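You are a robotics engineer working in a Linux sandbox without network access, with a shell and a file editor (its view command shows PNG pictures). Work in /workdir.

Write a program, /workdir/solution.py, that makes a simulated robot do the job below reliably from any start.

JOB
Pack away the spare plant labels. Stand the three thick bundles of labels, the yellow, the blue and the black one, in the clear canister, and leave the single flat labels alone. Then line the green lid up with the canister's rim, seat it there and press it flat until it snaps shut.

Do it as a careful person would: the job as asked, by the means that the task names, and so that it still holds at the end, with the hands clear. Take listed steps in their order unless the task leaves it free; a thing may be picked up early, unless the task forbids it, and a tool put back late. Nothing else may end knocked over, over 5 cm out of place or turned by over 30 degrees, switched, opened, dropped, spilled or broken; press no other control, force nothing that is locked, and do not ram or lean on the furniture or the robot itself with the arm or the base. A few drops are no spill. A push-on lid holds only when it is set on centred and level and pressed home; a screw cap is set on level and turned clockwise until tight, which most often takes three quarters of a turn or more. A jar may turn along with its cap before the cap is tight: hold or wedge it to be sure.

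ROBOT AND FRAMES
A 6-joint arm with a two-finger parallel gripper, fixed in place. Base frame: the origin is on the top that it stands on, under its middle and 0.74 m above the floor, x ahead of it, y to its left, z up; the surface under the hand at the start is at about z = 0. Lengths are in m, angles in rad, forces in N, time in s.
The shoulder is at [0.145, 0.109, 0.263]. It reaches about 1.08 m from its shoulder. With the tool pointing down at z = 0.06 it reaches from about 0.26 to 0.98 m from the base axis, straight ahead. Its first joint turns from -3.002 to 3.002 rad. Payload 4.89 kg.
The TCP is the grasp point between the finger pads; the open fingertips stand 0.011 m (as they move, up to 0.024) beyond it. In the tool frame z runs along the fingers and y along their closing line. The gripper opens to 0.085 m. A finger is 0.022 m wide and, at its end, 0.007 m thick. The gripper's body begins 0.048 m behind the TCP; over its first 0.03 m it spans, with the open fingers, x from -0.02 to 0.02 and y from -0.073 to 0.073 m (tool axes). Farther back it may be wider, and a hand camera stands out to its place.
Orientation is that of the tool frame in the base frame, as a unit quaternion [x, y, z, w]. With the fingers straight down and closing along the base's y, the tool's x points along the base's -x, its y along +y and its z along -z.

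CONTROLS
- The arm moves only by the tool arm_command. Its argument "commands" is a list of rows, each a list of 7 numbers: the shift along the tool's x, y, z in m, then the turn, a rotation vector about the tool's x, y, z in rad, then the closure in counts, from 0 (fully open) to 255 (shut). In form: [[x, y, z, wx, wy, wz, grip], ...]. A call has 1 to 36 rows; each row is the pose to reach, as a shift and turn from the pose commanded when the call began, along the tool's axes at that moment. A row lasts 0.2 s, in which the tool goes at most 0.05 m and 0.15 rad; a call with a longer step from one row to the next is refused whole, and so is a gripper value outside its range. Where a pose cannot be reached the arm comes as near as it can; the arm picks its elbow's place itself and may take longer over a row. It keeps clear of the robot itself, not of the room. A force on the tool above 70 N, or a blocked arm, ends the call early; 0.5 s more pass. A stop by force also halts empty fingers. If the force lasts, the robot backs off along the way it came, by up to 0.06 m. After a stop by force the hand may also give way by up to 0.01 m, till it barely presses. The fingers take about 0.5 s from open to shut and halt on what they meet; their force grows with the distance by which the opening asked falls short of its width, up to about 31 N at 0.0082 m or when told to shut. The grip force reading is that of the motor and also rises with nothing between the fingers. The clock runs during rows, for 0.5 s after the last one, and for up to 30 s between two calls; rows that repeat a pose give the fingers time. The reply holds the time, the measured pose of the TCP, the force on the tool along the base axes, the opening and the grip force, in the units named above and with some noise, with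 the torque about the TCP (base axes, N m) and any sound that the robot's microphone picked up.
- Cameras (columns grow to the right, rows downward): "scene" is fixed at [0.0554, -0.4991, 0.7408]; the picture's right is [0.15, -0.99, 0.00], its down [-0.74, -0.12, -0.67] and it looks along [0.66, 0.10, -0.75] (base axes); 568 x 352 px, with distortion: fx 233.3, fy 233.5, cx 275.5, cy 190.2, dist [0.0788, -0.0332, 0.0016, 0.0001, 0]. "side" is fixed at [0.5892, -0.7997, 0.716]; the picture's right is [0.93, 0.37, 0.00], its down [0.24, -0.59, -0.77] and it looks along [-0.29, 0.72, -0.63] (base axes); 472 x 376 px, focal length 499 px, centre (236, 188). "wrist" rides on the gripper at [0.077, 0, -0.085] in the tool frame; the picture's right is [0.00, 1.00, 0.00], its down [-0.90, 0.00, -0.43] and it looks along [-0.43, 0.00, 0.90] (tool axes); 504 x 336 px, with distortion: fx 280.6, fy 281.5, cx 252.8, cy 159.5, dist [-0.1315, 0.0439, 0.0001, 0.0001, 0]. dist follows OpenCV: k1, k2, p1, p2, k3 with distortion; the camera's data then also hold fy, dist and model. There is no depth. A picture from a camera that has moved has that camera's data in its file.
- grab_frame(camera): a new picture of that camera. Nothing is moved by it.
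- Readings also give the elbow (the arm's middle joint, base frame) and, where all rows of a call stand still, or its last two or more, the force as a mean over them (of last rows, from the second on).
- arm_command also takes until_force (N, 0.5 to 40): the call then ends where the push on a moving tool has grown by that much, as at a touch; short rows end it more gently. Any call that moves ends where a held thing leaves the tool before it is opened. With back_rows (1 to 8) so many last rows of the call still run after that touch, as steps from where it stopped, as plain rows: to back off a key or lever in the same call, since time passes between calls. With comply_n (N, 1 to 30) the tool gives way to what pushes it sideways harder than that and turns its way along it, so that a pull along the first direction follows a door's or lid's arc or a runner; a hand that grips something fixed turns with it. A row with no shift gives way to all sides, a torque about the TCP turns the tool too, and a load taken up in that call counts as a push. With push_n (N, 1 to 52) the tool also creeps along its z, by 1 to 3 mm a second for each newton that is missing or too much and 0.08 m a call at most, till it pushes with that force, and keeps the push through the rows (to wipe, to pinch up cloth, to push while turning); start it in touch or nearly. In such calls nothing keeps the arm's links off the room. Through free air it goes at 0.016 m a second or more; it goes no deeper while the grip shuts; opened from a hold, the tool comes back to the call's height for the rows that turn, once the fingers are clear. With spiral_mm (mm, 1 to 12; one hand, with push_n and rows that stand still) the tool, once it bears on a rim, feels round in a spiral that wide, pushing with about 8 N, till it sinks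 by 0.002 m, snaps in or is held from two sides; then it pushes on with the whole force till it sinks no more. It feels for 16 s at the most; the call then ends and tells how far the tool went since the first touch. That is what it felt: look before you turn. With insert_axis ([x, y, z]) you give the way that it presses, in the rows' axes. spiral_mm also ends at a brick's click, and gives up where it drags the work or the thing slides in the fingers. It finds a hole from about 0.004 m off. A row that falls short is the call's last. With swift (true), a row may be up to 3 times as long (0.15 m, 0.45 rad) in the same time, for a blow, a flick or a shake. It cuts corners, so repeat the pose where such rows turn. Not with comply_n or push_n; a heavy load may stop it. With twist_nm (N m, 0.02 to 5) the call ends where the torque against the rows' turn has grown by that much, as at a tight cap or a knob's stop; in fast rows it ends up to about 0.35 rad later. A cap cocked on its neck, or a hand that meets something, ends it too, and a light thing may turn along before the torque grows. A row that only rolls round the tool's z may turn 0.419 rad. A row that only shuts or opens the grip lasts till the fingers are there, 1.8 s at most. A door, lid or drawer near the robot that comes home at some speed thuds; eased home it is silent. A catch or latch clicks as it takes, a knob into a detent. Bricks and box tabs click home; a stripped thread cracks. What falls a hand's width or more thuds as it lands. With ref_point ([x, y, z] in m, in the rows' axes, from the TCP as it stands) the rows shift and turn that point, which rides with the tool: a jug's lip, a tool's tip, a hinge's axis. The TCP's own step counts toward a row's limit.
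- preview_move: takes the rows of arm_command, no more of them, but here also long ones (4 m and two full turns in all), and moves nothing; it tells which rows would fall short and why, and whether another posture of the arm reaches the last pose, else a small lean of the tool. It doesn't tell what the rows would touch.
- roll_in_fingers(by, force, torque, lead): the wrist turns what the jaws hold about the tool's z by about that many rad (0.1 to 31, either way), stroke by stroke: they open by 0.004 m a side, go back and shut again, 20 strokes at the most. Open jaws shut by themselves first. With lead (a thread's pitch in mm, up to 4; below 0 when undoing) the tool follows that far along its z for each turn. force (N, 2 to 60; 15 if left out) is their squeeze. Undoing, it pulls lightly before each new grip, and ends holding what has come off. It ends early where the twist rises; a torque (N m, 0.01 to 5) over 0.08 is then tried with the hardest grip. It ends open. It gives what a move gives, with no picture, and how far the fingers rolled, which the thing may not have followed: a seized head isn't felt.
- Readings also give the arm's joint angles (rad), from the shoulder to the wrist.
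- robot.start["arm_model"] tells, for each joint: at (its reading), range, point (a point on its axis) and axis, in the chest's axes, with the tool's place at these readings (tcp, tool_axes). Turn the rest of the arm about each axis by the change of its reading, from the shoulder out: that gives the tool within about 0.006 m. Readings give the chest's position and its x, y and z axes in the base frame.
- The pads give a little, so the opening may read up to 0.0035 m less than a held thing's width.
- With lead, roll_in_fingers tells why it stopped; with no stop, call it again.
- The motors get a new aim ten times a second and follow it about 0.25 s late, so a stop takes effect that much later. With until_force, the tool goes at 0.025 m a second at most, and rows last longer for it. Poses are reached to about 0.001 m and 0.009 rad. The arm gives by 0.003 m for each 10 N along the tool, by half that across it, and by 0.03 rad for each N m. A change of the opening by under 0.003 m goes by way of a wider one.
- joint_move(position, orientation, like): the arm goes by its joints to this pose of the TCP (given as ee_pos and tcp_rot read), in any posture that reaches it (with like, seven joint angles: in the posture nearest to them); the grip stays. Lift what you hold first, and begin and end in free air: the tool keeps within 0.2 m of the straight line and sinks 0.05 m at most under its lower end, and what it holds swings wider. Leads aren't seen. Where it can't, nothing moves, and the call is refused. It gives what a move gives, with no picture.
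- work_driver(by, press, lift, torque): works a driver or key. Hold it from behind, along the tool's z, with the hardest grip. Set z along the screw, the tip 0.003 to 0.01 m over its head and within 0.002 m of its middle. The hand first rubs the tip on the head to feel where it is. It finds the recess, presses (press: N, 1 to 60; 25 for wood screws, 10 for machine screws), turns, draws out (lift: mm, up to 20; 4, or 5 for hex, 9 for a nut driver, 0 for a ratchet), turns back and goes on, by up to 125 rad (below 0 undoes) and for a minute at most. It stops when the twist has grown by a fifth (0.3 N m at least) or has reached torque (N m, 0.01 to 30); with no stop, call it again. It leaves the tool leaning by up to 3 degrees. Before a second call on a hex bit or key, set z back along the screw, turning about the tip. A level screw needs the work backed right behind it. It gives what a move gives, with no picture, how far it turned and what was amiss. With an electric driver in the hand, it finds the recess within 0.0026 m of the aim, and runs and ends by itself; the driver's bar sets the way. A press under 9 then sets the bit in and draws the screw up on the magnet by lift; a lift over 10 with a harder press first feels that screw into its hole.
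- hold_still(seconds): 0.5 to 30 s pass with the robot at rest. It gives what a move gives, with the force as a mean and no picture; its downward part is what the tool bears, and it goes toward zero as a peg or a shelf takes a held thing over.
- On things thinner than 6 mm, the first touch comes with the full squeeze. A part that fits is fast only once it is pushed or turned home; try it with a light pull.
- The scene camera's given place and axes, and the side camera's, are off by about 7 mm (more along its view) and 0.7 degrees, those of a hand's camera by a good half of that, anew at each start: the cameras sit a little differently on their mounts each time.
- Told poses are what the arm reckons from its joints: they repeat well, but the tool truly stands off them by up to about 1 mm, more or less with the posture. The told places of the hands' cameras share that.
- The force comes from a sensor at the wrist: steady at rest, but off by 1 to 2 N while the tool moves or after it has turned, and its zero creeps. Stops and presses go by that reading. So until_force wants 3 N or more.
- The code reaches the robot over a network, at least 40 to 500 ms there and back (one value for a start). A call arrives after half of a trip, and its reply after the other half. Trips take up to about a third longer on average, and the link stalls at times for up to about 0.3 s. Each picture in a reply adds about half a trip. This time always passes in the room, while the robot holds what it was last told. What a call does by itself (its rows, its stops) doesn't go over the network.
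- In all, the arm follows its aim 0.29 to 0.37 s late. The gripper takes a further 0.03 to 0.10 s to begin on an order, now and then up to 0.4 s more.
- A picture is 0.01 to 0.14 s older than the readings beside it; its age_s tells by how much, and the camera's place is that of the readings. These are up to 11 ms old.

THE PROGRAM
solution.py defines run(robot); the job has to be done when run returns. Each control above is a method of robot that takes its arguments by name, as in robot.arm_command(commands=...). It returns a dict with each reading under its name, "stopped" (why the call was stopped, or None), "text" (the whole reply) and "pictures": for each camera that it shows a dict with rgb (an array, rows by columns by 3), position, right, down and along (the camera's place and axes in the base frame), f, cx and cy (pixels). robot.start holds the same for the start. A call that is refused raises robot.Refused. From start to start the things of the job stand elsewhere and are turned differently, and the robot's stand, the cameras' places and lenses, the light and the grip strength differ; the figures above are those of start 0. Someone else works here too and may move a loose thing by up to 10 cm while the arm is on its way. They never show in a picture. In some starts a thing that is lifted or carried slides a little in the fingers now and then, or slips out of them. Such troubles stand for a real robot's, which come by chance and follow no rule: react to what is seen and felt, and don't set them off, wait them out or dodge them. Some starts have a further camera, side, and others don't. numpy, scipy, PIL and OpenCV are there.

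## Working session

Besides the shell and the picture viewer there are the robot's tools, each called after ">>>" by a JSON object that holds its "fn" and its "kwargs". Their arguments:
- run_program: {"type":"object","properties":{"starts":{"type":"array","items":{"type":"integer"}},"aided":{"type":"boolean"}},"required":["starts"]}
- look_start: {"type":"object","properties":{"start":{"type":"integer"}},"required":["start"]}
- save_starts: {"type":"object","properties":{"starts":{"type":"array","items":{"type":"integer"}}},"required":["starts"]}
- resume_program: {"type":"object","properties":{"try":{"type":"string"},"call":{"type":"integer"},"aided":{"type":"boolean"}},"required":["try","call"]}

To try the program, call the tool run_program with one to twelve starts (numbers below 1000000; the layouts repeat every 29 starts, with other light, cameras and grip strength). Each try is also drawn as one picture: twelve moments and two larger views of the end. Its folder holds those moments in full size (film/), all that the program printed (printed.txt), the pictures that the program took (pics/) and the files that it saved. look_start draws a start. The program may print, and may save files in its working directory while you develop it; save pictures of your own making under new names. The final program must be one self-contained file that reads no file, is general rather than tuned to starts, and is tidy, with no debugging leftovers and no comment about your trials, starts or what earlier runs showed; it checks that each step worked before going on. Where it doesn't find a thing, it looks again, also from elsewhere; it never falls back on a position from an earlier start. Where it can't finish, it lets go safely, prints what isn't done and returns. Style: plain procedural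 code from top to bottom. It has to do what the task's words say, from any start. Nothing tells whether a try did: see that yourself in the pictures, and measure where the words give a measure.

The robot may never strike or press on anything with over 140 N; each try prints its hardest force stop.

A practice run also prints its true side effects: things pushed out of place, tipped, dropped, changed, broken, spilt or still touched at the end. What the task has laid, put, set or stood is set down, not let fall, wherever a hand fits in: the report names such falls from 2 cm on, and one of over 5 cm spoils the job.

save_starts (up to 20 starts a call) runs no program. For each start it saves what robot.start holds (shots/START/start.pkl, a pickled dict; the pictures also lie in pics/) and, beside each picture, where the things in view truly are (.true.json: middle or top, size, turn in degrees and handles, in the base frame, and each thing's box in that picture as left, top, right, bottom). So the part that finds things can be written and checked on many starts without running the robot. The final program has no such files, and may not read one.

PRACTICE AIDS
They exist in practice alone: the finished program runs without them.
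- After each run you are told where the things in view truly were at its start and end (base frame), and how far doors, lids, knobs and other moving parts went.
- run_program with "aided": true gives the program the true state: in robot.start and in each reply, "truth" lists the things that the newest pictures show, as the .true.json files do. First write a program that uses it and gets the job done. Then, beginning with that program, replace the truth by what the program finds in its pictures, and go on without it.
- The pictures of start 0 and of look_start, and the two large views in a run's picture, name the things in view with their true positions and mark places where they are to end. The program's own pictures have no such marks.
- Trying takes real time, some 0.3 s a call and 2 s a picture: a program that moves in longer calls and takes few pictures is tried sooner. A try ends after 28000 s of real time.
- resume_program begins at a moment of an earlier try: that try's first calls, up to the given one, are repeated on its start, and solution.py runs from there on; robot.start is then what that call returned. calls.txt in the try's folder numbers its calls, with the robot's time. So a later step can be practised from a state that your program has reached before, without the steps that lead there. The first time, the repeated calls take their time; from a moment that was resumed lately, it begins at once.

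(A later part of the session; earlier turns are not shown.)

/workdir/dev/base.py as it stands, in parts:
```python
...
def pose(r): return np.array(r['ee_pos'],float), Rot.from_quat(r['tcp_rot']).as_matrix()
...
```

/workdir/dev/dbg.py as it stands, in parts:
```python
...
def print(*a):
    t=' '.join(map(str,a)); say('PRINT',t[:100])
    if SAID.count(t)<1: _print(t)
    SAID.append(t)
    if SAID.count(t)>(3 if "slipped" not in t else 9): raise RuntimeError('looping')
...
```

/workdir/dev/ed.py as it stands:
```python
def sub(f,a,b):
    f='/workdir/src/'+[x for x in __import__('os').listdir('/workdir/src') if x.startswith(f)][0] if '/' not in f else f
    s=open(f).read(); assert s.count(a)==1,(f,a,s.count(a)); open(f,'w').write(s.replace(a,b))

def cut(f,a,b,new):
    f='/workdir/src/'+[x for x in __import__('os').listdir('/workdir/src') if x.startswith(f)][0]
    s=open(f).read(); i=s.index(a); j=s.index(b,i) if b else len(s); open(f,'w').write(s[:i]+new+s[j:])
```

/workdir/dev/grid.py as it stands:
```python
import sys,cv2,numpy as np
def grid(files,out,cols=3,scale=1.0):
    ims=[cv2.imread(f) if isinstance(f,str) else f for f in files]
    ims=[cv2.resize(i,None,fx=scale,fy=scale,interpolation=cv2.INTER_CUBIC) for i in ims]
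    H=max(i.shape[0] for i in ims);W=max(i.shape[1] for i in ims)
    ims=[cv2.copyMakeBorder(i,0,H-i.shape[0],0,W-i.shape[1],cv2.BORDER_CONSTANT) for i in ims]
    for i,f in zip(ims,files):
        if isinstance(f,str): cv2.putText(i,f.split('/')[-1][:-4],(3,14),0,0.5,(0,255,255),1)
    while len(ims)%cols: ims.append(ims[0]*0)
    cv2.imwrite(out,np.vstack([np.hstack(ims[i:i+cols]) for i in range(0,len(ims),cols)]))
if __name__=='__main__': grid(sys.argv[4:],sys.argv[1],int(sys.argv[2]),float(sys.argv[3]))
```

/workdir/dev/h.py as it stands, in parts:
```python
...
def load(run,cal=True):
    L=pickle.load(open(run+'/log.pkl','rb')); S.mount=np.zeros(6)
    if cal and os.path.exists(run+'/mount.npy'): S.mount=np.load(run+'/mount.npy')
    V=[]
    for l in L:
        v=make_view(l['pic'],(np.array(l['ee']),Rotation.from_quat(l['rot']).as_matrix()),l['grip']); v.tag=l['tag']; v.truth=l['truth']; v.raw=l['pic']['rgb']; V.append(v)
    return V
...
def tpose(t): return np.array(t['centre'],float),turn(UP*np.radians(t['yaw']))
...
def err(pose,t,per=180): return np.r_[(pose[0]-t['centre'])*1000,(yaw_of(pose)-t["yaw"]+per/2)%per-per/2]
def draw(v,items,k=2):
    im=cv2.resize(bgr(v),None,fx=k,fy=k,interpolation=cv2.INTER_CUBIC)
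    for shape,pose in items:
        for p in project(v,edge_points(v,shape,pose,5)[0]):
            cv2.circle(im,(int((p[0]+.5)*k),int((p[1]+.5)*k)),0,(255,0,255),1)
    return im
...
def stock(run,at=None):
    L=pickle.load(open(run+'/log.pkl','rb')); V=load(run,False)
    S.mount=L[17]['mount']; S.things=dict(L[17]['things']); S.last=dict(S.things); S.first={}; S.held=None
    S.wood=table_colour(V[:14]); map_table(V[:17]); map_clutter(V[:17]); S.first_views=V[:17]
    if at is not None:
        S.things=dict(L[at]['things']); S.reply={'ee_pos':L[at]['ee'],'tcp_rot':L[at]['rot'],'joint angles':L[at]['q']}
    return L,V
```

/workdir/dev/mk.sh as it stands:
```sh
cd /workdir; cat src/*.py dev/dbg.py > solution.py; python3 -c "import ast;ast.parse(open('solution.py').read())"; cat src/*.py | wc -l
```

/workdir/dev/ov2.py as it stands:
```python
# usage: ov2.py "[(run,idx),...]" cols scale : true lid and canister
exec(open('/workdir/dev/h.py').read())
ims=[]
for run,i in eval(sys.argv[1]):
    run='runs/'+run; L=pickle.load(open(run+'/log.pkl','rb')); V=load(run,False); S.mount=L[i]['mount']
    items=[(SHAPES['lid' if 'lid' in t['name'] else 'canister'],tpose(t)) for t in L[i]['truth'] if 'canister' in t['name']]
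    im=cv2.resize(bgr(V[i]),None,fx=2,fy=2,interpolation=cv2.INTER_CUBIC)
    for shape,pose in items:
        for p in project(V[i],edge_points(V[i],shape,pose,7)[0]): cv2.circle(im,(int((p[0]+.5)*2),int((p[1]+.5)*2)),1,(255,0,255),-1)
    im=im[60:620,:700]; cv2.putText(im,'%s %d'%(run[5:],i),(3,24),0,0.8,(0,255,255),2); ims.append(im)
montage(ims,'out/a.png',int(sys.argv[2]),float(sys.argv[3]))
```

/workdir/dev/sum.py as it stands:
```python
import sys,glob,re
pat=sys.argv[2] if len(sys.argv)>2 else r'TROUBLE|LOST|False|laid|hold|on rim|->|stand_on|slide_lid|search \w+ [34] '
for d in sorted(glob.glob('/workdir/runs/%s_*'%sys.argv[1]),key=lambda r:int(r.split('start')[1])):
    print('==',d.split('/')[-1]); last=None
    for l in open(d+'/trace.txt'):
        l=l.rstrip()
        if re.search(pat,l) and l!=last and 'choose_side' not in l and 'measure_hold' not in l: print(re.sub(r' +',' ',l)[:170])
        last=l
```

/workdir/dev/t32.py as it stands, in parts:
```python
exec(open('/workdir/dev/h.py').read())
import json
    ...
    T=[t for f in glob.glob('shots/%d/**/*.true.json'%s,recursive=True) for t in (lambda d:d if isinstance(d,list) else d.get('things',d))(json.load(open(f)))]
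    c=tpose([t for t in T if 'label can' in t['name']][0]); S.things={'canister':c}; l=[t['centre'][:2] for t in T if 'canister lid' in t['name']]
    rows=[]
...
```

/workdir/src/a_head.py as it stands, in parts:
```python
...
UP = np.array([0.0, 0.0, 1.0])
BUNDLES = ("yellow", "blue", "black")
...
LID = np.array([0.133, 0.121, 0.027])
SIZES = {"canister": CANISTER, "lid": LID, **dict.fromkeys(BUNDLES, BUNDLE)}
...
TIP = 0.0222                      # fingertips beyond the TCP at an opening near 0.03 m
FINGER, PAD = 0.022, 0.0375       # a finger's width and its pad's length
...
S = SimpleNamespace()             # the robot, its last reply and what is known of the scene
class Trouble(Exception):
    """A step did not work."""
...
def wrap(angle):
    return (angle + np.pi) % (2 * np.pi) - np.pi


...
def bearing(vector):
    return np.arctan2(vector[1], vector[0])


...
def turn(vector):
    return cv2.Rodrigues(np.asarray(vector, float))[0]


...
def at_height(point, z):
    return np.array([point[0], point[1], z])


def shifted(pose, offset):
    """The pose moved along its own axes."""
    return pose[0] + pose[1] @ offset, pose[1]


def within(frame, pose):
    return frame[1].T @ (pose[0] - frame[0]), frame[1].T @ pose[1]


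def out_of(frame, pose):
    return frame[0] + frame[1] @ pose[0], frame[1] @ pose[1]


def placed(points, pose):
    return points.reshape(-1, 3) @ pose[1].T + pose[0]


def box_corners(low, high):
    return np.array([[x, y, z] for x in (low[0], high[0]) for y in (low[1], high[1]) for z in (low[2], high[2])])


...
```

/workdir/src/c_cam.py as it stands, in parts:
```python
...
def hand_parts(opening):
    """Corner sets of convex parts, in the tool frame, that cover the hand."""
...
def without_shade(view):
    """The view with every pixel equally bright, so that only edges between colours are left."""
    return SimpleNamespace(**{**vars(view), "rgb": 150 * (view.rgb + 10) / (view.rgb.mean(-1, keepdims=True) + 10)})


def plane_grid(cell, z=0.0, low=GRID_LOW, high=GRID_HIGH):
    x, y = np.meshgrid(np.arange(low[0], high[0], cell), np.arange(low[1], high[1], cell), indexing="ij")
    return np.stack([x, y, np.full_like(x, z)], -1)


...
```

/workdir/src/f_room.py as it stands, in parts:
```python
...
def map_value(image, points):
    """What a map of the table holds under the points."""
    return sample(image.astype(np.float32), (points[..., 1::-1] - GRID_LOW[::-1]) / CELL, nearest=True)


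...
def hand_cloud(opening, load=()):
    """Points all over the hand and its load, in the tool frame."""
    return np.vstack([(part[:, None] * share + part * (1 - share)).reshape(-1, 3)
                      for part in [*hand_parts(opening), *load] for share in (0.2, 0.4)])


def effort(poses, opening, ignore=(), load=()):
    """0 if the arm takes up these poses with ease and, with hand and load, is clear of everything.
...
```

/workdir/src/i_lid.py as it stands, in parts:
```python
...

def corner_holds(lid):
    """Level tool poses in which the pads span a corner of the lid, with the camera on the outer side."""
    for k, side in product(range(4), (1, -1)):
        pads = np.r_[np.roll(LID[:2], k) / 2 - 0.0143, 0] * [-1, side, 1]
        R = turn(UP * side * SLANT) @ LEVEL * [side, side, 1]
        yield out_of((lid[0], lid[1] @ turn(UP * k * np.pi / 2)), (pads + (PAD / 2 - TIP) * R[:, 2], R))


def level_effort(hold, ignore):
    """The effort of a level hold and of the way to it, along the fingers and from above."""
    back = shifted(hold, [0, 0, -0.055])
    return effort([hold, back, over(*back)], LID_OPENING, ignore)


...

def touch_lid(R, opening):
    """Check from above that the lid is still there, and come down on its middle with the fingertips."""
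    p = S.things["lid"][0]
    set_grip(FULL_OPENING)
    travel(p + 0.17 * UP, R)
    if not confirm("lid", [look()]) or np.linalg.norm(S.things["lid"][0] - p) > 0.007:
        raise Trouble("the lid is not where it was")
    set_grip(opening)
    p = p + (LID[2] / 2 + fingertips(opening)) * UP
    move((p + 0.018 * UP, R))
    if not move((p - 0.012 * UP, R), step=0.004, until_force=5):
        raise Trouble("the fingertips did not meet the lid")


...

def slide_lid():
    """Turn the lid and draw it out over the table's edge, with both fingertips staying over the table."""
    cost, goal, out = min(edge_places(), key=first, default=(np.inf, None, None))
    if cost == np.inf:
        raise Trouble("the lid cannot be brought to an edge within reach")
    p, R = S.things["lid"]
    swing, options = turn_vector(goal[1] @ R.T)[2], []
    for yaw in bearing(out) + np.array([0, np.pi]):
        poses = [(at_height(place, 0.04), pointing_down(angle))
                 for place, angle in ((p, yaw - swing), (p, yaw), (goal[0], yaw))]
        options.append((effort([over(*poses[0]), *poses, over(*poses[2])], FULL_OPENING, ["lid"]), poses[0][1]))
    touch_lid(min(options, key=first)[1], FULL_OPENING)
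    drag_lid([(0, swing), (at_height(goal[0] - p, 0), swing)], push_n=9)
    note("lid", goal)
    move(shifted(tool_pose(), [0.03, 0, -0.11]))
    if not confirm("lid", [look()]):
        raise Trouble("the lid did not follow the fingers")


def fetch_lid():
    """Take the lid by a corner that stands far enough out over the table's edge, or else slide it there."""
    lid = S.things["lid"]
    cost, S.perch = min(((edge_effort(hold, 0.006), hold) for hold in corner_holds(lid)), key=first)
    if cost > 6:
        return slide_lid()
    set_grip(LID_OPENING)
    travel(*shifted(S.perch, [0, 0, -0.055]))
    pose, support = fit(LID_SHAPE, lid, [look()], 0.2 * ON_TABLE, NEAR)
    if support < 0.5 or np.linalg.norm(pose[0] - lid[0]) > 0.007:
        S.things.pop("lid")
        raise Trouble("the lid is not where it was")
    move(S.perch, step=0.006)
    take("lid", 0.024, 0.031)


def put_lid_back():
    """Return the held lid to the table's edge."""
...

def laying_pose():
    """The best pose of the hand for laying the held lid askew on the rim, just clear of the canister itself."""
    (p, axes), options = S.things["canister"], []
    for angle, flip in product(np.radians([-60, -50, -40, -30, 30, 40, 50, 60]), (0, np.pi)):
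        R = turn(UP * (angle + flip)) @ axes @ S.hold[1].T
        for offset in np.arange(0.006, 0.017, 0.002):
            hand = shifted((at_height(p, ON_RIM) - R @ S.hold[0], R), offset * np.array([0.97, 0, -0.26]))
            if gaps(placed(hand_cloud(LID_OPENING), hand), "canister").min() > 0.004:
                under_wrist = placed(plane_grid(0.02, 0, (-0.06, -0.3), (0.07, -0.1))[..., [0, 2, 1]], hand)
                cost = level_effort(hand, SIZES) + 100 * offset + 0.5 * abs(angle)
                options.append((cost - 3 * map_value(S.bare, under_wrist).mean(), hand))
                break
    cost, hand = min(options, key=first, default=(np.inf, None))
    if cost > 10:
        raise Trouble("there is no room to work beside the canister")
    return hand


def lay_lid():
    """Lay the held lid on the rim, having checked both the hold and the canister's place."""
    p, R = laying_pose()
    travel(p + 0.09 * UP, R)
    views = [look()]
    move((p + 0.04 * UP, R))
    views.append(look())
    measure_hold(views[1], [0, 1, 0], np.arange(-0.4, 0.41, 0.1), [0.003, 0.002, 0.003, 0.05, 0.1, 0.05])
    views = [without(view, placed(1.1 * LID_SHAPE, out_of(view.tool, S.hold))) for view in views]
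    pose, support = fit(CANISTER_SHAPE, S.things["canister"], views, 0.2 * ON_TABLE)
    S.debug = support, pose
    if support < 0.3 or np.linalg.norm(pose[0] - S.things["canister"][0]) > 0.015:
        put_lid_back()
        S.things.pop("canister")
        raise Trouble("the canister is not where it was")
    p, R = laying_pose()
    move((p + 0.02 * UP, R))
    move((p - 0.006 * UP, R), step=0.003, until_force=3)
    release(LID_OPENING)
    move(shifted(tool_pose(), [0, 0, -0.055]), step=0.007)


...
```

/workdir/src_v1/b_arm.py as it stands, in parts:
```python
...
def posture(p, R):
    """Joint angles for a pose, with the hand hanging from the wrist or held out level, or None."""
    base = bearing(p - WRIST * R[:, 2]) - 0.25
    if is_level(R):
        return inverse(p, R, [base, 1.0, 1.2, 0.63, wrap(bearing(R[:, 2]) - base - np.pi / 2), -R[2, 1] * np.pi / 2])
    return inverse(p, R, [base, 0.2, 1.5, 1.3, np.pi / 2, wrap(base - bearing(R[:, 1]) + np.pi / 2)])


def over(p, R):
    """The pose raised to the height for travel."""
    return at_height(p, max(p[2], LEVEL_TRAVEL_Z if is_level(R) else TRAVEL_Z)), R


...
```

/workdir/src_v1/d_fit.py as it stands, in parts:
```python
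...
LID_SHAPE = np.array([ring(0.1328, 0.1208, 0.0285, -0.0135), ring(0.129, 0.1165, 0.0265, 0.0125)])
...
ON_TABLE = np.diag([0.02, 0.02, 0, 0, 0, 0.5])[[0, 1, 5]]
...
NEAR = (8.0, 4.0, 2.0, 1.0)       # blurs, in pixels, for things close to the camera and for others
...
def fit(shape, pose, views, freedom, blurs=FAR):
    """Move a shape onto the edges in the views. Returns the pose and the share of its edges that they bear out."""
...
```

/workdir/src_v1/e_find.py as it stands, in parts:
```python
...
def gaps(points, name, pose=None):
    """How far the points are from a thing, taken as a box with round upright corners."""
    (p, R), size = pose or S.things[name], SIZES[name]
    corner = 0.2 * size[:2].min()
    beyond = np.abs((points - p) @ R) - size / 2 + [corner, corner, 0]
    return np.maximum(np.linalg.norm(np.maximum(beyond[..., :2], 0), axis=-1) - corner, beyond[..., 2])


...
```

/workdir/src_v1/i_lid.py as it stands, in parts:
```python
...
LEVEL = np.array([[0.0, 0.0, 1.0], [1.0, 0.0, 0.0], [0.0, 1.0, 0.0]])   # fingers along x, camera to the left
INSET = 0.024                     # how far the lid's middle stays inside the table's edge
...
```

```bash
cd /workdir; python3 - <<'E'
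exec(open('dev/ed.py').read())
cut('i_','def corner_holds','def touch_lid','''def level_effort(hand, ignore):
    """The effort of a level pose of the hand and of the way to it, from above and along the fingers."""
    back = shifted(hand, [0, 0, -0.055])
    return effort([hand, back, over(*back)], LID_OPENING, ignore)


def edge_effort(hand, margin):
    """The effort of taking the lid at the table's edge, which the lower finger must miss by the margin."""
    point, out = max(S.edges, key=lambda edge: (hand[0] - edge[0]) @ edge[1])
    corners = placed(np.vstack(hand_parts(LID_OPENING)), hand)
    clearance = ((corners[corners[:, 2] < 0.004] - point) @ out).min()
    return level_effort(hand, ["lid"]) + 100 * max(0.0, 0.02 - clearance) if clearance > margin else np.inf


def best_laying(hold):
    """The cost of laying a lid that is so held askew on the rim, and the hand's pose, just clear of the wall."""
    (p, axes), options = S.things["canister"], []
    for angle, flip in product(np.radians(np.r_[-65:-20:5, 25:70:5]), (0, np.pi)):
        centred = holding((at_height(p, ON_RIM), turn(UP * (angle + flip)) @ axes), hold)
        for offset in np.arange(0.006, 0.017, 0.002):
            hand = shifted(centred, offset * np.array([0.97, 0, -0.26]))
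            if gaps(placed(hand_cloud(LID_OPENING), hand), "canister").min() > 0.004:
                wrist = placed(plane_grid(0.02, 0, (-0.06, -0.3), (0.07, -0.1))[..., [0, 2, 1]], hand)
                cost = level_effort(hand, SIZES) + 100 * offset + 2 * abs(abs(angle) - 0.7)
                options.append((cost + 3 * np.mean(map_value(S.bare, wrist) == 0), hand))
                break
    return min(options, key=first, default=(np.inf, None))


def corner_holds():
    """How the lid can lie in the level hand, with the pads spanning a corner and the camera on the outer side.

    Each hold comes with the cost of laying the lid on the canister with it."""
    for k, side in product((0, 1), (1, -1)):
        pads = np.r_[np.roll(LID[:2], k) / 2 - 0.0143, 0] * [-1, side, 1]
        R = turn(UP * side * SLANT) @ LEVEL * [side, side, 1]
        hold = within((pads + (PAD / 2 - TIP) * R[:, 2], R), (np.zeros(3), turn(UP * k * np.pi / 2)))
        yield best_laying(hold)[0], hold


def edge_places(holds):
    """Poses to which the lid could be slid, each with its cost and the outward direction of its edge."""
    here, axes = S.things["lid"]
    for (point, out), shift in product(S.edges, np.arange(-0.4, 0.41, 0.05)):
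        middle = at_height(here + ((point - here) @ out - INSET) * out + shift * np.cross(out, UP), LID[2] / 2)
        swept = np.linspace(here, middle, 20)[:, None] + box_corners(-0.35 * LID, 0.35 * LID)
        litter = np.mean((map_value(S.table, swept) > 0) & (map_value(S.bare, swept) == 0))
        length = np.linalg.norm(middle - here)
        for (cost, hold), angle in product(holds, np.radians([30, 42, 54, 66])) if length < 0.55 else ():
            side = np.sign(hold[1][1, 2])
            R = turn(UP * (bearing(-out) + side * angle)) @ LEVEL * [side, side, 1] @ hold[1]
            swing = wrap(2 * (bearing(R[:, 0]) - bearing(axes[:, 0]))) / 2
            cost += edge_effort(holding((middle, R), hold), 0.011) + 20 * litter + 6 * length + 0.5 * abs(swing)
            yield cost, (middle, turn(UP * swing) @ axes), out


''')
sub('i_','''def slide_lid():''','''def slide_lid(holds):''')
sub('i_','min(edge_places(), key','min(edge_places(holds), key')
sub('i_','''    lid = S.things["lid"]
    cost, S.perch = min(((edge_effort(hold, 0.006), hold) for hold in corner_holds(lid)), key=first)
    if cost > 6:
        return slide_lid()
''','''    lid, holds = S.things["lid"], [item for item in corner_holds() if item[0] < 10]
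    if not holds:
        raise Trouble("there is no room to work beside the canister")
    hands = [(cost, holding((lid[0], lid[1] * [sign, sign, 1]), hold)) for cost, hold in holds for sign in (1, -1)]
    cost, S.perch = min(((cost + edge_effort(hand, 0.006), hand) for cost, hand in hands), key=first)
    if cost > 12:
        return slide_lid(holds)
''')
cut('i_','def laying_pose','def lay_lid','''def laying_pose():
    cost, hand = best_laying(S.hold)
    if cost > 12:
        put_lid_back()
        raise Trouble("there is no room to lay the lid down in this hold")
    return hand


''')
sub('a_','def placed(','''def holding(pose, hold):
    """The tool's pose in which a thing that lies so in the hand has this pose."""
    R = pose[1] @ hold[1].T
    return pose[0] - R @ hold[0], R


def placed(''')
E
cat > dev/t31.py <<'E'
exec(open('/workdir/dev/h.py').read())
seen={}
for r in sorted(glob.glob('runs/04[2-9]_*/log.pkl')): seen[int(r.split('start')[1].split('/')[0])%29]=r[:-8]
def one(item):
    s,r=item
    try: L,V=stock(r)
    except Exception as e: return '%d skip'%s
    for b in BUNDLES: S.things.pop(b,None)
    t=time.time(); holds=list(corner_holds()); cs=np.round([c for c,h in holds],1); holds=[h for h in holds if h[0]<10]
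    cost,goal,out=min(edge_places(holds),key=first); t=time.time()-t
    d=np.linalg.norm(goal[0]-S.things['lid'][0]); S.things['lid']=lid=goal
    hands = [(cost, holding((lid[0], lid[1] * [sign, sign, 1]), hold)) for cost, hold in holds for sign in (1, -1)]
    c, h = min(((cost + edge_effort(hand, 0.006), hand) for cost, hand in hands), key=first)
    S.hold=within(h,S.things.pop('lid')); l=best_laying(S.hold)[1]
    lid=out_of(l,S.hold); can=S.things['canister']
    return ' '.join(map(str,(s,cs,'edge %.1f d %.2f c %.1f a %d'%(cost,d,edge_effort(h,0.006),np.degrees(wrap(bearing(h[1][:,2])-bearing(-out)))),np.round(posture(*h)[[0,2,4]],1),'| lay %.1f off %.0f th %d'%(level_effort(l,SIZES),1000*np.linalg.norm((lid[0]-can[0])[:2]),np.degrees(wrap(2*(bearing(lid[1][:,0])-bearing(can[1][:,0])))/2)),np.round(posture(*l)[[0,2,4]],1),'%.1fs'%t)))
import multiprocessing as mp
with mp.Pool(4) as P: print('\n'.join(P.map(one,sorted(seen.items()))))
E
nproc; OMP_NUM_THREADS=1 python3 dev/t31.py
```

```text
2
3 [1.1 5.9 1.4 2.3] edge 4.3 d 0.26 c 0.0 a -65 [0.  1.1 1.2] | lay 0.1 off 6 th -65 [-1.7  2.3 -0.6] 14.0s
5 [1.9 2.3 2.4 1.9] edge 4.1 d 0.26 c 0.0 a -65 [0.  1.1 1.2] | lay 0.2 off 14 th -35 [-0.9  2.4 -2.3] 13.3s
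6 [1.6 0.9 1.5 1. ] edge 2.0 d 0.12 c 0.0 a -66 [0.5 1.2 1.5] | lay 0.0 off 8 th 40 [-0.7  2.1 -2. ] 13.4s
7 [1.4 1.5 1.  1.2] edge 2.7 d 0.08 c 0.4 a -42 [0.6 1.1 1.8] | lay 0.0 off 10 th -40 [-0.9  1.2  1.2] 11.7s
8 [1.7 0.8 1.5 1.1] edge 2.8 d 0.26 c 0.0 a -65 [0.  1.1 1.2] | lay 0.0 off 8 th 39 [-0.7  1.6  2.3] 13.6s
9 [1.7 3.1 1.9 2.7] edge 4.9 d 0.26 c 0.0 a -65 [0.  1.1 1.2] | lay 0.7 off 16 th -29 [-1.2  2.4 -2.4] 14.0s
10 [2.  6.3 1.8 6.2] edge 5.0 d 0.36 c 0.9 a 41 [0.7 1.4 2.4] | lay 0.0 off 12 th -29 [-1.2  2.2 -1.9] 13.8s
11 [2.2 2.  2.1 1.8] edge 3.8 d 0.26 c 0.0 a -65 [0.  1.1 1.2] | lay 0.0 off 14 th -35 [-1.   2.3 -2.3] 14.4s
12 [2.2 2.7 1.8 2.1] edge 3.1 d 0.12 c 0.0 a -54 [0.6 1.2 1.6] | lay 0.3 off 12 th 29 [-0.6  2.4 -1.9] 11.8s
13 [3.1 0.9 3.8 1.1] edge 2.5 d 0.16 c 0.0 a -65 [-0.2  1.2  1.4] | lay 0.0 off 8 th 40 [-1.6  1.1  1. ] 12.3s
14 [1.6 1.7 1.2 1.5] edge 2.8 d 0.16 c 0.0 a -54 [-0.1  1.2  1.5] | lay 0.0 off 10 th -40 [-1.2  2.3 -2.1] 14.5s
15 [2.1 1.4 1.7 1.6] edge 3.4 d 0.26 c 0.0 a -65 [0.  1.1 1.2] | lay 0.0 off 8 th 35 [-1.4  1.1  0.6] 14.4s
16 [1.9 2.2 1.6 2.2] edge 4.1 d 0.26 c 0.0 a -65 [0.  1.1 1.2] | lay 0.0 off 16 th -30 [-1.2  2.3 -2.3] 14.2s
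17 [2.3 1.6 1.9 1.7] edge 3.5 d 0.26 c 0.0 a -65 [0.  1.1 1.2] | lay 0.0 off 8 th 40 [-1.5  1.1  0.6] 13.3s
18 [2.7 2.5 2.3 2. ] edge 4.0 d 0.26 c 0.0 a -65 [0.  1.1 1.2] | lay 0.1 off 12 th 24 [-0.9  2.4 -2.2] 14.4s
19 [4.7 2.3 2.9 2.1] edge 4.1 d 0.26 c 0.0 a -65 [0.  1.1 1.2] | lay 0.5 off 6 th -65 [-1.4  2.4 -1.9] 13.0s
20 [ 1.  10.3  1.4  8.7] edge 4.6 d 0.40 c 0.6 a 42 [0.8 1.2 2.3] | lay 0.0 off 8 th -40 [-1.1  2.3 -1.8] 6.2s
21 [2.1 2.3 1.7 2.1] edge 4.0 d 0.26 c 0.0 a -65 [0.  1.1 1.2] | lay 0.0 off 10 th -40 [-1.5  1.2  0.9] 6.5s
```

```bash
cd /workdir; sh dev/mk.sh; python3 -m pyflakes solution.py 2>/dev/null | head
```

```text
1380
```

>>> {"fn": "run_program", "kwargs": {"starts": [3,10,16,18], "aided": true}}

```text
start 3: the program ran to its end; ended at 445 s after 270 calls; force stops 0; side effects: none; picture: runs/062_start3/film.png
truly, at the start (base frame, m): bundle of plant labels middle [0.644, -0.342, 0.069], turned -36.0 degrees; label canister middle [0.408, -0.472, 0.092], turned -46.0 degrees; bundle of plant labels middle [0.274, -0.338, 0.069], turned 59.0 degrees; bundle of plant labels middle [0.537, -0.24, 0.069], turned 16.0 degrees; canister lid middle [0.594, -0.042, 0.014], turned 135.0 degrees
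truly, at the end (base frame, m): bundle of plant labels middle [0.429, -0.451, 0.073], turned -135.0 degrees; label canister middle [0.408, -0.472, 0.092], turned -45.0 degrees; bundle of plant labels middle [0.389, -0.492, 0.073], turned 45.0 degrees; bundle of plant labels middle [0.408, -0.471, 0.073], turned 45.0 degrees; canister lid middle [0.408, -0.472, 0.18], turned -46.0 degrees; garden marker middle [0.487, -0.567, 0.009], turned 131.0 degrees; marker cap middle [0.528, -0.532, 0.01], turned 131.0 degrees; wooden dibber middle [0.56, -0.373, 0.007], turned -141.0 degrees; plant label middle [0.392, -0.272, 0.001], turned 133.0 degrees; seed packet middle [0.441, -0.715, 0.02], turned 140.0 degrees; plant label middle [0.413, -0.246, 0.001], turned 140.0 degrees
truly, parts that move: plant mister trigger turns from 0 (shut) to 20 (open) degrees: -0 at the start, -0 to -0 on the way, -0 at the end
Done: the three bundles stand in the canister, and its lid has snapped shut.

start 10: the program ran to its end; ended at 491 s after 272 calls; force stops 0; side effects: none; picture: runs/062_start10/film.png
truly, at the start (base frame, m): bundle of plant labels middle [0.542, -0.27, 0.069], turned 124.0 degrees; label canister middle [0.261, -0.578, 0.092], turned -167.0 degrees; bundle of plant labels middle [0.192, -0.493, 0.069], turned -131.0 degrees; bundle of plant labels middle [0.369, -0.126, 0.069], turned -21.0 degrees; plant label middle [0.357, -0.308, 0.001], turned 133.0 degrees
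truly, at the end (base frame, m): bundle of plant labels middle [0.269, -0.607, 0.073], turned 103.0 degrees; label canister middle [0.261, -0.577, 0.092], turned -167.0 degrees; bundle of plant labels middle [0.256, -0.55, 0.073], turned -78.0 degrees; bundle of plant labels middle [0.264, -0.576, 0.073], turned -77.0 degrees; canister lid middle [0.261, -0.577, 0.179], turned -166.0 degrees; soil block middle [0.119, -0.698, 0.026], turned 130.0 degrees; soil block middle [0.154, -0.739, 0.026], turned 132.0 degrees; soil block middle [0.079, -0.653, 0.026], turned 131.0 degrees; garden marker middle [0.452, -0.602, 0.009], turned 131.0 degrees; soil block middle [0.189, -0.78, 0.026], turned 131.0 degrees; soil block middle [0.082, -0.729, 0.026], turned 132.0 degrees; soil block middle [0.117, -0.77, 0.026], turned 131.0 degrees; soil block middle [0.043, -0.684, 0.026], turned 131.0 degrees; seed packet middle [0.405, -0.75, 0.02], turned 140.0 degrees; marker cap middle [0.493, -0.567, 0.01], turned 131.0 degrees; soil block middle [0.152, -0.81, 0.026], turned 132.0 degrees
truly, parts that move: plant mister trigger turns from 0 (shut) to 20 (open) degrees: -0 at the start, -0 to -0 on the way, -0 at the end; soil blocker plunger slides from 0 (shut) to 53 (open) mm: -0 at the start, -0 to -0 on the way, -0 at the end
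Done: the three bundles stand in the canister, and its lid has snapped shut.

start 16: the program ran to its end; ended at 477 s after 262 calls; force stops 0; side effects: none; picture: runs/062_start16/film.png
truly, at the start (base frame, m): bundle of plant labels middle [0.646, -0.484, 0.069], turned -41.0 degrees; label canister middle [0.306, -0.528, 0.092], turned -148.0 degrees; bundle of plant labels middle [0.33, -0.386, 0.069], turned 156.0 degrees; bundle of plant labels middle [0.332, -0.18, 0.069], turned -65.0 degrees
truly, at the end (base frame, m): bundle of plant labels middle [0.362, -0.58, 0.073], turned -36.0 degrees; label canister middle [0.338, -0.562, 0.092], turned -126.0 degrees; bundle of plant labels middle [0.312, -0.542, 0.073], turned 144.0 degrees; bundle of plant labels middle [0.336, -0.558, 0.073], turned -36.0 degrees; canister lid middle [0.456, 0.185, 0.014], turned 89.0 degrees
truly, parts that move: plant mister trigger turns from 0 (shut) to 20 (open) degrees: -0 at the start, -0 to -0 on the way, -0 at the end
the lid is not where it was
the arm fell short of a pose
the canister is not where it was
                                                       ^^^^^^^^^^^^^^^^^^^^^^^^^^^^^^^^
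RuntimeError: looping fetch_lid

start 18: the program ran to its end; ended at 499 s after 293 calls; force stops 0; side effects: none; picture: runs/062_start18/film.png
truly, at the start (base frame, m): bundle of plant labels middle [0.77, -0.295, 0.069], turned -8.0 degrees; label canister middle [0.416, -0.436, 0.092], turned -5.0 degrees; bundle of plant labels middle [0.211, -0.337, 0.069], turned -12.0 degrees; bundle of plant labels middle [0.451, -0.154, 0.069], turned 38.0 degrees
truly, at the end (base frame, m): bundle of plant labels middle [0.418, -0.4, 0.073], turned -94.0 degrees; label canister middle [0.417, -0.434, 0.092], turned -4.0 degrees; bundle of plant labels middle [0.415, -0.46, 0.073], turned 86.0 degrees; bundle of plant labels middle [0.417, -0.43, 0.073], turned 85.0 degrees; canister lid middle [0.417, -0.434, 0.179], turned -4.0 degrees; marker cap middle [0.528, -0.532, 0.01], turned 131.0 degrees; garden marker middle [0.487, -0.567, 0.009], turned 131.0 degrees; wooden dibber middle [0.56, -0.373, 0.007], turned -141.0 degrees; plant label middle [0.392, -0.272, 0.001], turned 133.0 degrees; plant label middle [0.413, -0.246, 0.001], turned 140.0 degrees; plant label middle [0.433, -0.22, 0.001], turned 133.0 degrees
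truly, parts that move: plant mister trigger turns from 0 (shut) to 20 (open) degrees: -0 at the start, -0 to -0 on the way, -0 at the end; soil blocker plunger slides from 0 (shut) to 53 (open) mm: -0 at the start, -0 to -0 on the way, -0 at the end
Done: the three bundles stand in the canister, and its lid has snapped shut.
```

```bash
cd /workdir; python3 dev/sum.py 062 'TROUBLE|LOST|False|laid|hold|on rim|->|stand_on|slide_lid|confirm lid|fetch|put_lid'
```

```text
== 062_start3
16 76s confirm lid 0.68 e[ 0 0 -1] y0.3 t0/0
28 212s fetch_lid
28 212s slide_lid
29 232s confirm lid 0.62 e[-1 -1 -1] y-0.2 t0/0
30 254s confirm lid 0.67 e[-1 0 -1] y-0.3 t0/0
30 254s fetch_lid
33 284s hold [-66. -1. 30.] e[1 0 0] y-2.8 t0/0
33 292s laid, can 0.67 e[ 6 -1 0] y-0.8 t0/0
36 311s on rim [ 7.3 4.5 -17. ] 61.6 t0.8 true [ 7 5 -18] 62 t0 | lid 0.62 e[ 0 1 -1] y0.3 t0/0 | can 0.76 e[0 0 0] y-0.0 t0/0
37 320s confirm lid 0.60 e[ 1 1 -1] y0.2 t0/0
40 351s on rim [ -1.7 4.6 -17.1] 28.7 t0.7 true [ -2 5 -18] 29 t0 | lid 0.60 e[ 0 0 -1] y0.3 t0/0 | can 0.74 e[0 0 0] y-0.0 t0/0
41 359s confirm lid 0.57 e[ 0 1 -1] y0.6 t0/0
44 388s on rim [ -1. 2.1 -17. ] 18.8 t0.5 true [ -2 2 -18] 17 t0 | lid 0.61 e[ 0 0 -1] y-0.9 t0/0 | can 0.77 e[1 0 0] y0.9 t0/0
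45 396s confirm lid 0.56 e[ 0 1 -1] y-0.4 t0/0
48 425s on rim [ 0.7 -0.4 0.9] 0.8 t0.6 true [0 0 0] 1 t0 | lid 0.60 e[ 0 0 -1] y-0.0 t0/0 | can 0.82 e[1 0 0] y-0.2 t0/0
49 433s confirm lid 0.58 e[ 0 1 -1] y0.2 t0/0
49 445s -> True
== 062_start10
16 76s confirm lid 0.71 e[ 0 0 -1] y-0.1 t0/0
26 194s stand_on_table
33 272s fetch_lid
33 272s slide_lid
34 290s confirm lid 0.78 e[ 0 0 -1] y-0.0 t0/0
35 315s confirm lid 0.72 e[ 1 1 -1] y-0.1 t0/0
35 315s fetch_lid
38 354s hold [-64. -0. 30.] e[ 1 -1 0] y3.6 t0/0
38 363s laid, can 0.63 e[-2 -6 0] y-4.0 t0/0
41 388s on rim [-13.1 -1.4 -16.9] 38.7 t0.7 true [-13 -2 -18] 39 t0 | lid 0.58 e[ 1 0 -1] y-0.1 t0/0 | can 0.73 e[1 1 0] y-0.4 t0/0
42 398s confirm lid 0.64 e[ 1 0 -1] y-0.3 t0/0
45 428s on rim [ -2.4 -0.7 -16.5] 17.5 t0.4 true [ -3 0 -18] 18 t0 | lid 0.58 e[ 1 1 -1] y-0.1 t0/0 | can 0.79 e[1 0 0] y-0.6 t0/0
46 437s confirm lid 0.53 e[ 1 1 -1] y0.2 t0/0
49 470s on rim [ 0. -0.3 1.1] -0.8 t0.6 true [-1 0 0] -1 t0 | lid 0.56 e[ 1 0 -1] y-0.6 t0/0 | can 0.85 e[2 0 0] y-0.3 t0/0
50 479s confirm lid 0.55 e[ 1 0 -1] y-0.3 t0/0
50 491s -> True
== 062_start16
16 82s confirm lid 0.68 e[ 1 -1 -1] y-0.1 t0/0
28 219s fetch_lid
28 219s slide_lid
29 238s confirm lid 0.61 e[ 0 -2 -1] y-0.6 t0/0
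30 261s confirm lid 0.66 e[ 0 0 -1] y-0.5 t0/0
30 261s fetch_lid
31 276s TROUBLE the lid is not where it was
34 297s fetch_lid
37 334s hold [-61. -1. 30.] e[-3 14 12] y1.8 t1/10
37 339s TROUBLE the arm fell short of a pose
39 349s hold [-62. -0. 34.] e[ -1 -11 11] y3.5 t0/8
39 349s put_lid_back
39 365s TROUBLE the canister is not where it was
42 386s search canister 3 False 0.24/0.19
45 407s fetch_lid
45 407s slide_lid
46 426s confirm lid 0.65 e[-1 0 -1] y-0.1 t0/0
47 441s confirm lid 0.66 e[ 0 0 -1] y-0.6 t0/0
47 441s fetch_lid
48 456s TROUBLE the lid is not where it was
51 477s fetch_lid
 fetch_lid()
RuntimeError: looping fetch_lid
== 062_start18
16 82s confirm lid 0.58 e[-1 1 -1] y0.3 t0/0
18 111s stand_on_table
21 146s confirm lid 0.51
33 268s fetch_lid
33 268s slide_lid
34 286s confirm lid 0.63 e[ 0 -1 -1] y0.0 t0/0
35 308s confirm lid 0.56 e[ 0 0 -1] y0.1 t0/0
35 308s fetch_lid
38 339s hold [-67. 0. 34.] e[4 4 0] y-2.4 t0/0
38 348s laid, can 0.57 e[3 2 0] y0.4 t0/0
41 366s on rim [ 2. 11.6 -17.7] 37.4 t1.6 true [ 2 11 -18] 38 t0 | lid 0.49 e[1 1 0] y0.7 t1/0 | can 0.69 e[1 1 0] y0.1 t0/0
42 377s confirm lid 0.67 e[2 1 0] y0.6 t1/0
45 405s on rim [ -0.8 3. -17.1] 18.1 t1.5 true [ -1 3 -18] 18 t0 | lid 0.52 e[ 0 1 -1] y0.3 t1/0 | can 0.77 e[1 1 0] y0.4 t0/0
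46 414s confirm lid 0.65 e[ 1 1 -1] y0.4 t1/0
49 443s on rim [ 0.6 4.2 -6. ] 0.8 t9.3 true [ 1 4 -7] 1 t10 | lid 0.53 e[ 1 1 -1] y0.2 t9/10 | can 0.81 e[1 1 0] y0.0 t0/0
50 452s confirm lid 0.58 e[ 2 1 -1] y0.1 t9/10
53 479s on rim [0.3 0.6 1.2] -2.0 t0.7 true [0 1 0] 0 t0 | lid 0.54 e[ 1 1 -1] y0.6 t0/0 | can 0.82 e[1 1 0] y-1.4 t0/0
54 487s confirm lid 0.67 e[ 1 2 -1] y0.1 t0/0
54 499s -> True
```

View /workdir/runs/062_start16/film.png

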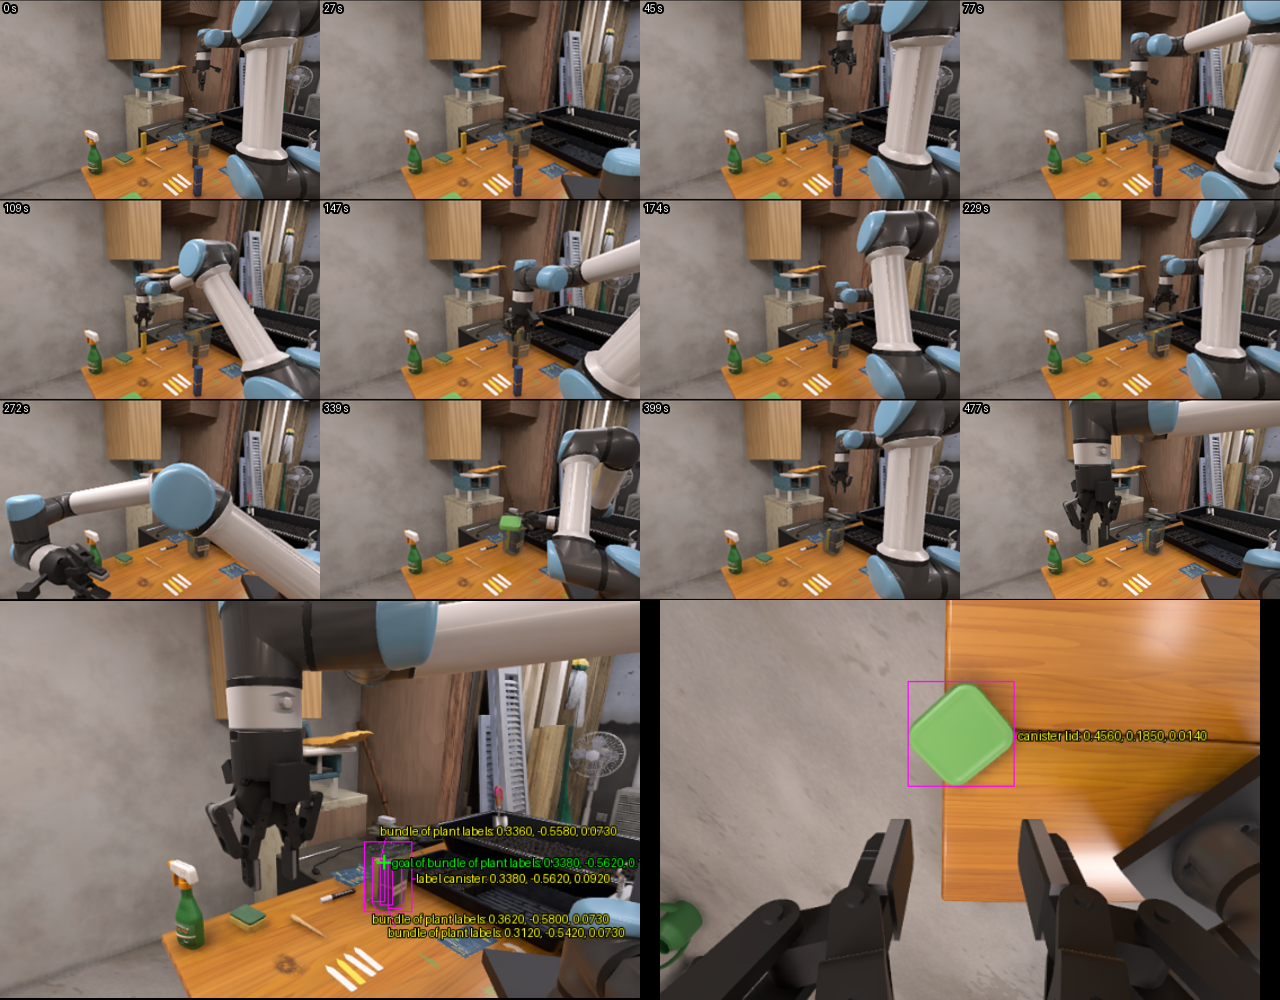

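```bash
cd /workdir; python3 dev/ov2.py "[('062_start16',31),('062_start16',35),('062_start16',36),('062_start16',37),('062_start16',39),('062_start3',33)]" 3 0.62; python3 - <<'E'
import pickle,numpy as np
L=pickle.load(open('runs/062_start16/log.pkl','rb'))
for i in range(28,46):
    l=L[i]; print(i,l['tag'],round(l['time']),np.round(l['ee'],3),l['grip'],np.round(l['q'],2),[(t['name'][-3:],t['centre'],t['yaw'],t['tilt']) for t in l['truth'] if 'canister' in t['name']])
E
```

```text
28 put_in_canister 219 [ 0.289 -0.501  0.3  ] 0.0367 [-1.39  0.16  0.    1.78  1.94  1.57 -0.38] [('ter', [0.306, -0.528, 0.092], -148.0, 0)]
29 touch_lid 238 [ 0.594 -0.042  0.184] 0.0847 [-0.33  0.27  0.    1.98  2.25  1.57 -1.91] [('ter', [0.306, -0.528, 0.092], -148.0, 0), ('lid', [0.594, -0.042, 0.014], 135.0, 0)]
30 slide_lid 261 [0.442 0.159 0.195] 0.0847 [ 0.06 -0.02  0.    2.29  2.26  1.57 -0.73] [('ter', [0.306, -0.528, 0.092], -148.0, 0), ('lid', [0.465, 0.177, 0.014], 90.0, 0)]
31 fetch_lid 276 [0.566 0.209 0.014] 0.0403 [-0.01  1.37  0.    0.84  0.64  1.23  1.57] [('ter', [0.306, -0.528, 0.092], -148.0, 0), ('lid', [0.465, 0.177, 0.014], 90.0, 0)]
32 look_from 286 [0.469 0.25  0.415] 0.0403 [ 0.26 -0.07  0.    1.72  1.65  1.57  1.9 ] [('ter', [0.306, -0.528, 0.092], -148.0, 0), ('lid', [0.465, 0.177, 0.014], 90.0, 0)]
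33 look_from 292 [0.408 0.156 0.415] 0.0403 [ 0.06 -0.32  0.    1.91  1.59  1.57 -0.3 ] [('ter', [0.306, -0.528, 0.092], -148.0, 0), ('lid', [0.465, 0.177, 0.014], 90.0, 0)]
34 look_from 297 [0.517 0.127 0.415] 0.0403 [-0.02 -0.08  0.    1.73  1.64  1.57 -2.38] [('ter', [0.306, -0.528, 0.092], -148.0, 0), ('lid', [0.465, 0.177, 0.014], 90.0, 0)]
35 fetch_lid 312 [0.568 0.208 0.014] 0.0403 [-0.02  1.37  0.    0.84  0.64  1.22  1.57] [('ter', [0.306, -0.528, 0.092], -148.0, 0), ('lid', [0.465, 0.177, 0.014], 90.0, 0)]
36 lay_lid 331 [ 0.241 -0.472  0.287] 0.0269 [-1.14  0.17  0.    2.26  0.86 -2.33  1.57] [('ter', [0.306, -0.528, 0.092], -148.0, 0), ('lid', [0.292, -0.535, 0.281], 174.0, 5)]
37 lay_lid 334 [ 0.24  -0.472  0.237] 0.0269 [-1.15  0.28  0.    2.3   1.01 -2.31  1.58] [('ter', [0.306, -0.528, 0.092], -148.0, 0), ('lid', [0.291, -0.534, 0.226], 173.0, 10)]
38 lay_lid 346 [ 0.332 -0.605  0.285] 0.0269 [-1.62  1.1   0.    0.65  0.19  0.81  1.6 ] [('ter', [0.338, -0.562, 0.092], -126.0, 0), ('lid', [0.315, -0.525, 0.276], -35.0, 9)]
39 lay_lid 349 [ 0.331 -0.605  0.236] 0.0269 [-1.62  1.14  0.    0.7   0.27  0.81  1.6 ] [('ter', [0.338, -0.562, 0.092], -126.0, 0), ('lid', [0.315, -0.525, 0.227], -35.0, 8)]
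40 look_from 375 [0.465 0.256 0.415] 0.0409 [ 0.28 -0.07  0.    1.72  1.65  1.57  1.9 ] [('ter', [0.338, -0.562, 0.092], -126.0, 0), ('lid', [0.448, 0.177, 0.014], 79.0, 0)]
41 look_from 381 [0.406 0.162 0.415] 0.0409 [ 0.08 -0.32  0.    1.92  1.6   1.57 -0.3 ] [('ter', [0.338, -0.562, 0.092], -126.0, 0), ('lid', [0.448, 0.177, 0.014], 79.0, 0)]
42 look_from 386 [0.514 0.133 0.415] 0.0409 [ 0.   -0.09  0.    1.73  1.64  1.57 -2.37] [('ter', [0.338, -0.562, 0.092], -126.0, 0), ('lid', [0.448, 0.177, 0.014], 79.0, 0)]
43 look_from 396 [ 0.379 -0.522  0.415] 0.0409 [-1.24  0.25  0.    1.37  1.62  1.57  1.8 ] [('ter', [0.338, -0.562, 0.092], -126.0, 0)]
44 look_from 402 [ 0.27  -0.466  0.415] 0.0409 [-1.41  0.    0.    1.65  1.65  1.57 -0.36] [('ter', [0.338, -0.562, 0.092], -126.0, 0)]
45 look_from 407 [ 0.264 -0.589  0.415] 0.0409 [-1.45  0.28  0.    1.33  1.61  1.57 -2.4 ] [('ter', [0.338, -0.562, 0.092], -126.0, 0)]
```

View /workdir/out/a.png

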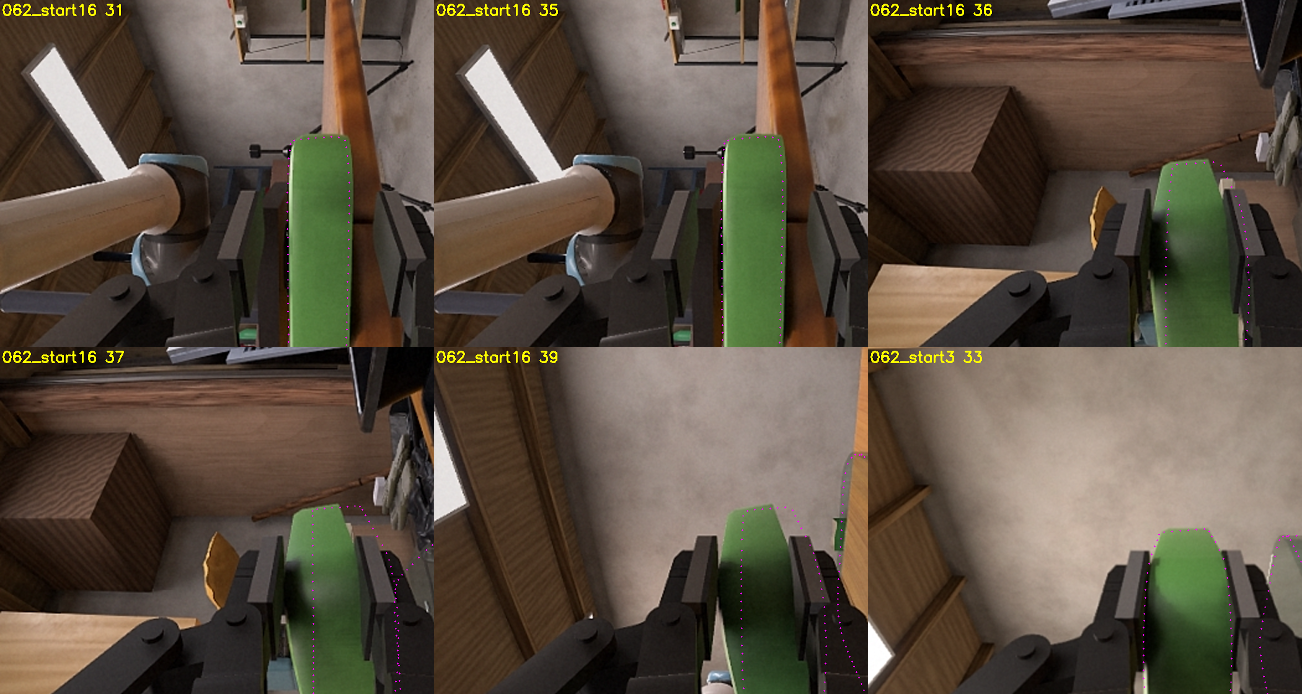

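```bash
cd /workdir; cat > dev/t33.py <<'E'
exec(open('/workdir/dev/h.py').read())
for r in sorted(glob.glob('runs/06[2-9]_*/log.pkl')):
    run=r[:-8]; L=pickle.load(open(r,'rb')); V=load(run,False)
    for i,l in enumerate(L):
        if l['tag']=='fetch_lid':
            S.mount=l['mount']; lid=l['things']['lid']; t=[t for t in l['truth'] if 'lid' in t['name']][0]; out=[]
            for v,fr,bl in ((V[i],0.2,NEAR),(without_shade(V[i]),0.2,NEAR),(without_shade(V[i]),0.1,NEAR)):
                fre=np.diag([0.02,0.02,0.01,0.1,0.1,0.2])*fr if v is not V[i] else fr*ON_TABLE
                pose,s=fit(LID_SHAPE,lid,[v],fre,bl); out.append('%.2f %s'%(s,np.round(err(pose,t),1)))
            print(run[5:],i,np.round(err(lid,t),1),'|',' | '.join(out))
E
python3 dev/t33.py
```

```text
062_start10 36 [ 0.5  0.6 -0.5 -0.1] | 0.78 [ 0.2 -2.8 -0.5  0.8] | 0.84 [ 4.8  6.5 -0.  -0.1] | 0.71 [ 0.4 -0.4 -0.6 -0.2]
062_start16 31 [-0.1  0.4 -0.5 -0.5] | 0.71 [ 6.5  0.9 -0.5 -1.6] | 0.72 [ 9.6  1.3 -0.9 -0.8] | 0.61 [ 6.2  1.2 -0.7 -0.9]
062_start16 35 [ 1.   0.7 -0.5 -0.8] | 0.73 [ 7.1  1.2 -0.5 -1.4] | 0.74 [10.1  1.4 -0.9 -0.8] | 0.65 [ 7.1  1.5 -0.7 -0.8]
062_start16 48 [ 0.1 -0.3 -0.5 -0.6] | 0.72 [ 7.6  0.6 -0.5 -0.4] | 0.68 [10.1  0.4 -1.  -1. ] | 0.64 [ 0.4  0.6 -1.7 -0.7]
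062_start18 36 [-0.2  0.1 -0.5  0.1] | 0.59 [ 7.2 -0.1 -0.5 -0.5] | 0.75 [11.6  0.4 -0.7 -1.5] | 0.58 [-0.9  0.5 -1.8 -0.2]
062_start3 31 [-0.9  0.5 -0.5 -0.3] | 0.71 [ 6.   0.6 -0.5 -0.1] | 0.82 [ 8.3  1.4 -0.8 -0.8] | 0.73 [ 5.7  1.3 -0.7 -0.8]
```

```bash
cd /workdir; python3 - <<'E'
exec(open('/workdir/dev/h.py').read())
ims=[]
for run,i in (('runs/062_start3',31),('runs/062_start10',36)):
    L=pickle.load(open(run+'/log.pkl','rb')); V=load(run,False); S.mount=L[i]['mount']
    t=[t for t in L[i]['truth'] if 'lid' in t['name']][0]; p,R=tpose(t); p[2]=0.0135
    im=draw(V[i],[(LID_SHAPE,(p,R))],5)
    ims.append(im[600:1300,900:1600])
cv2.imwrite('out/a.png',np.hstack(ims))
E
```

```text
(no output)
```

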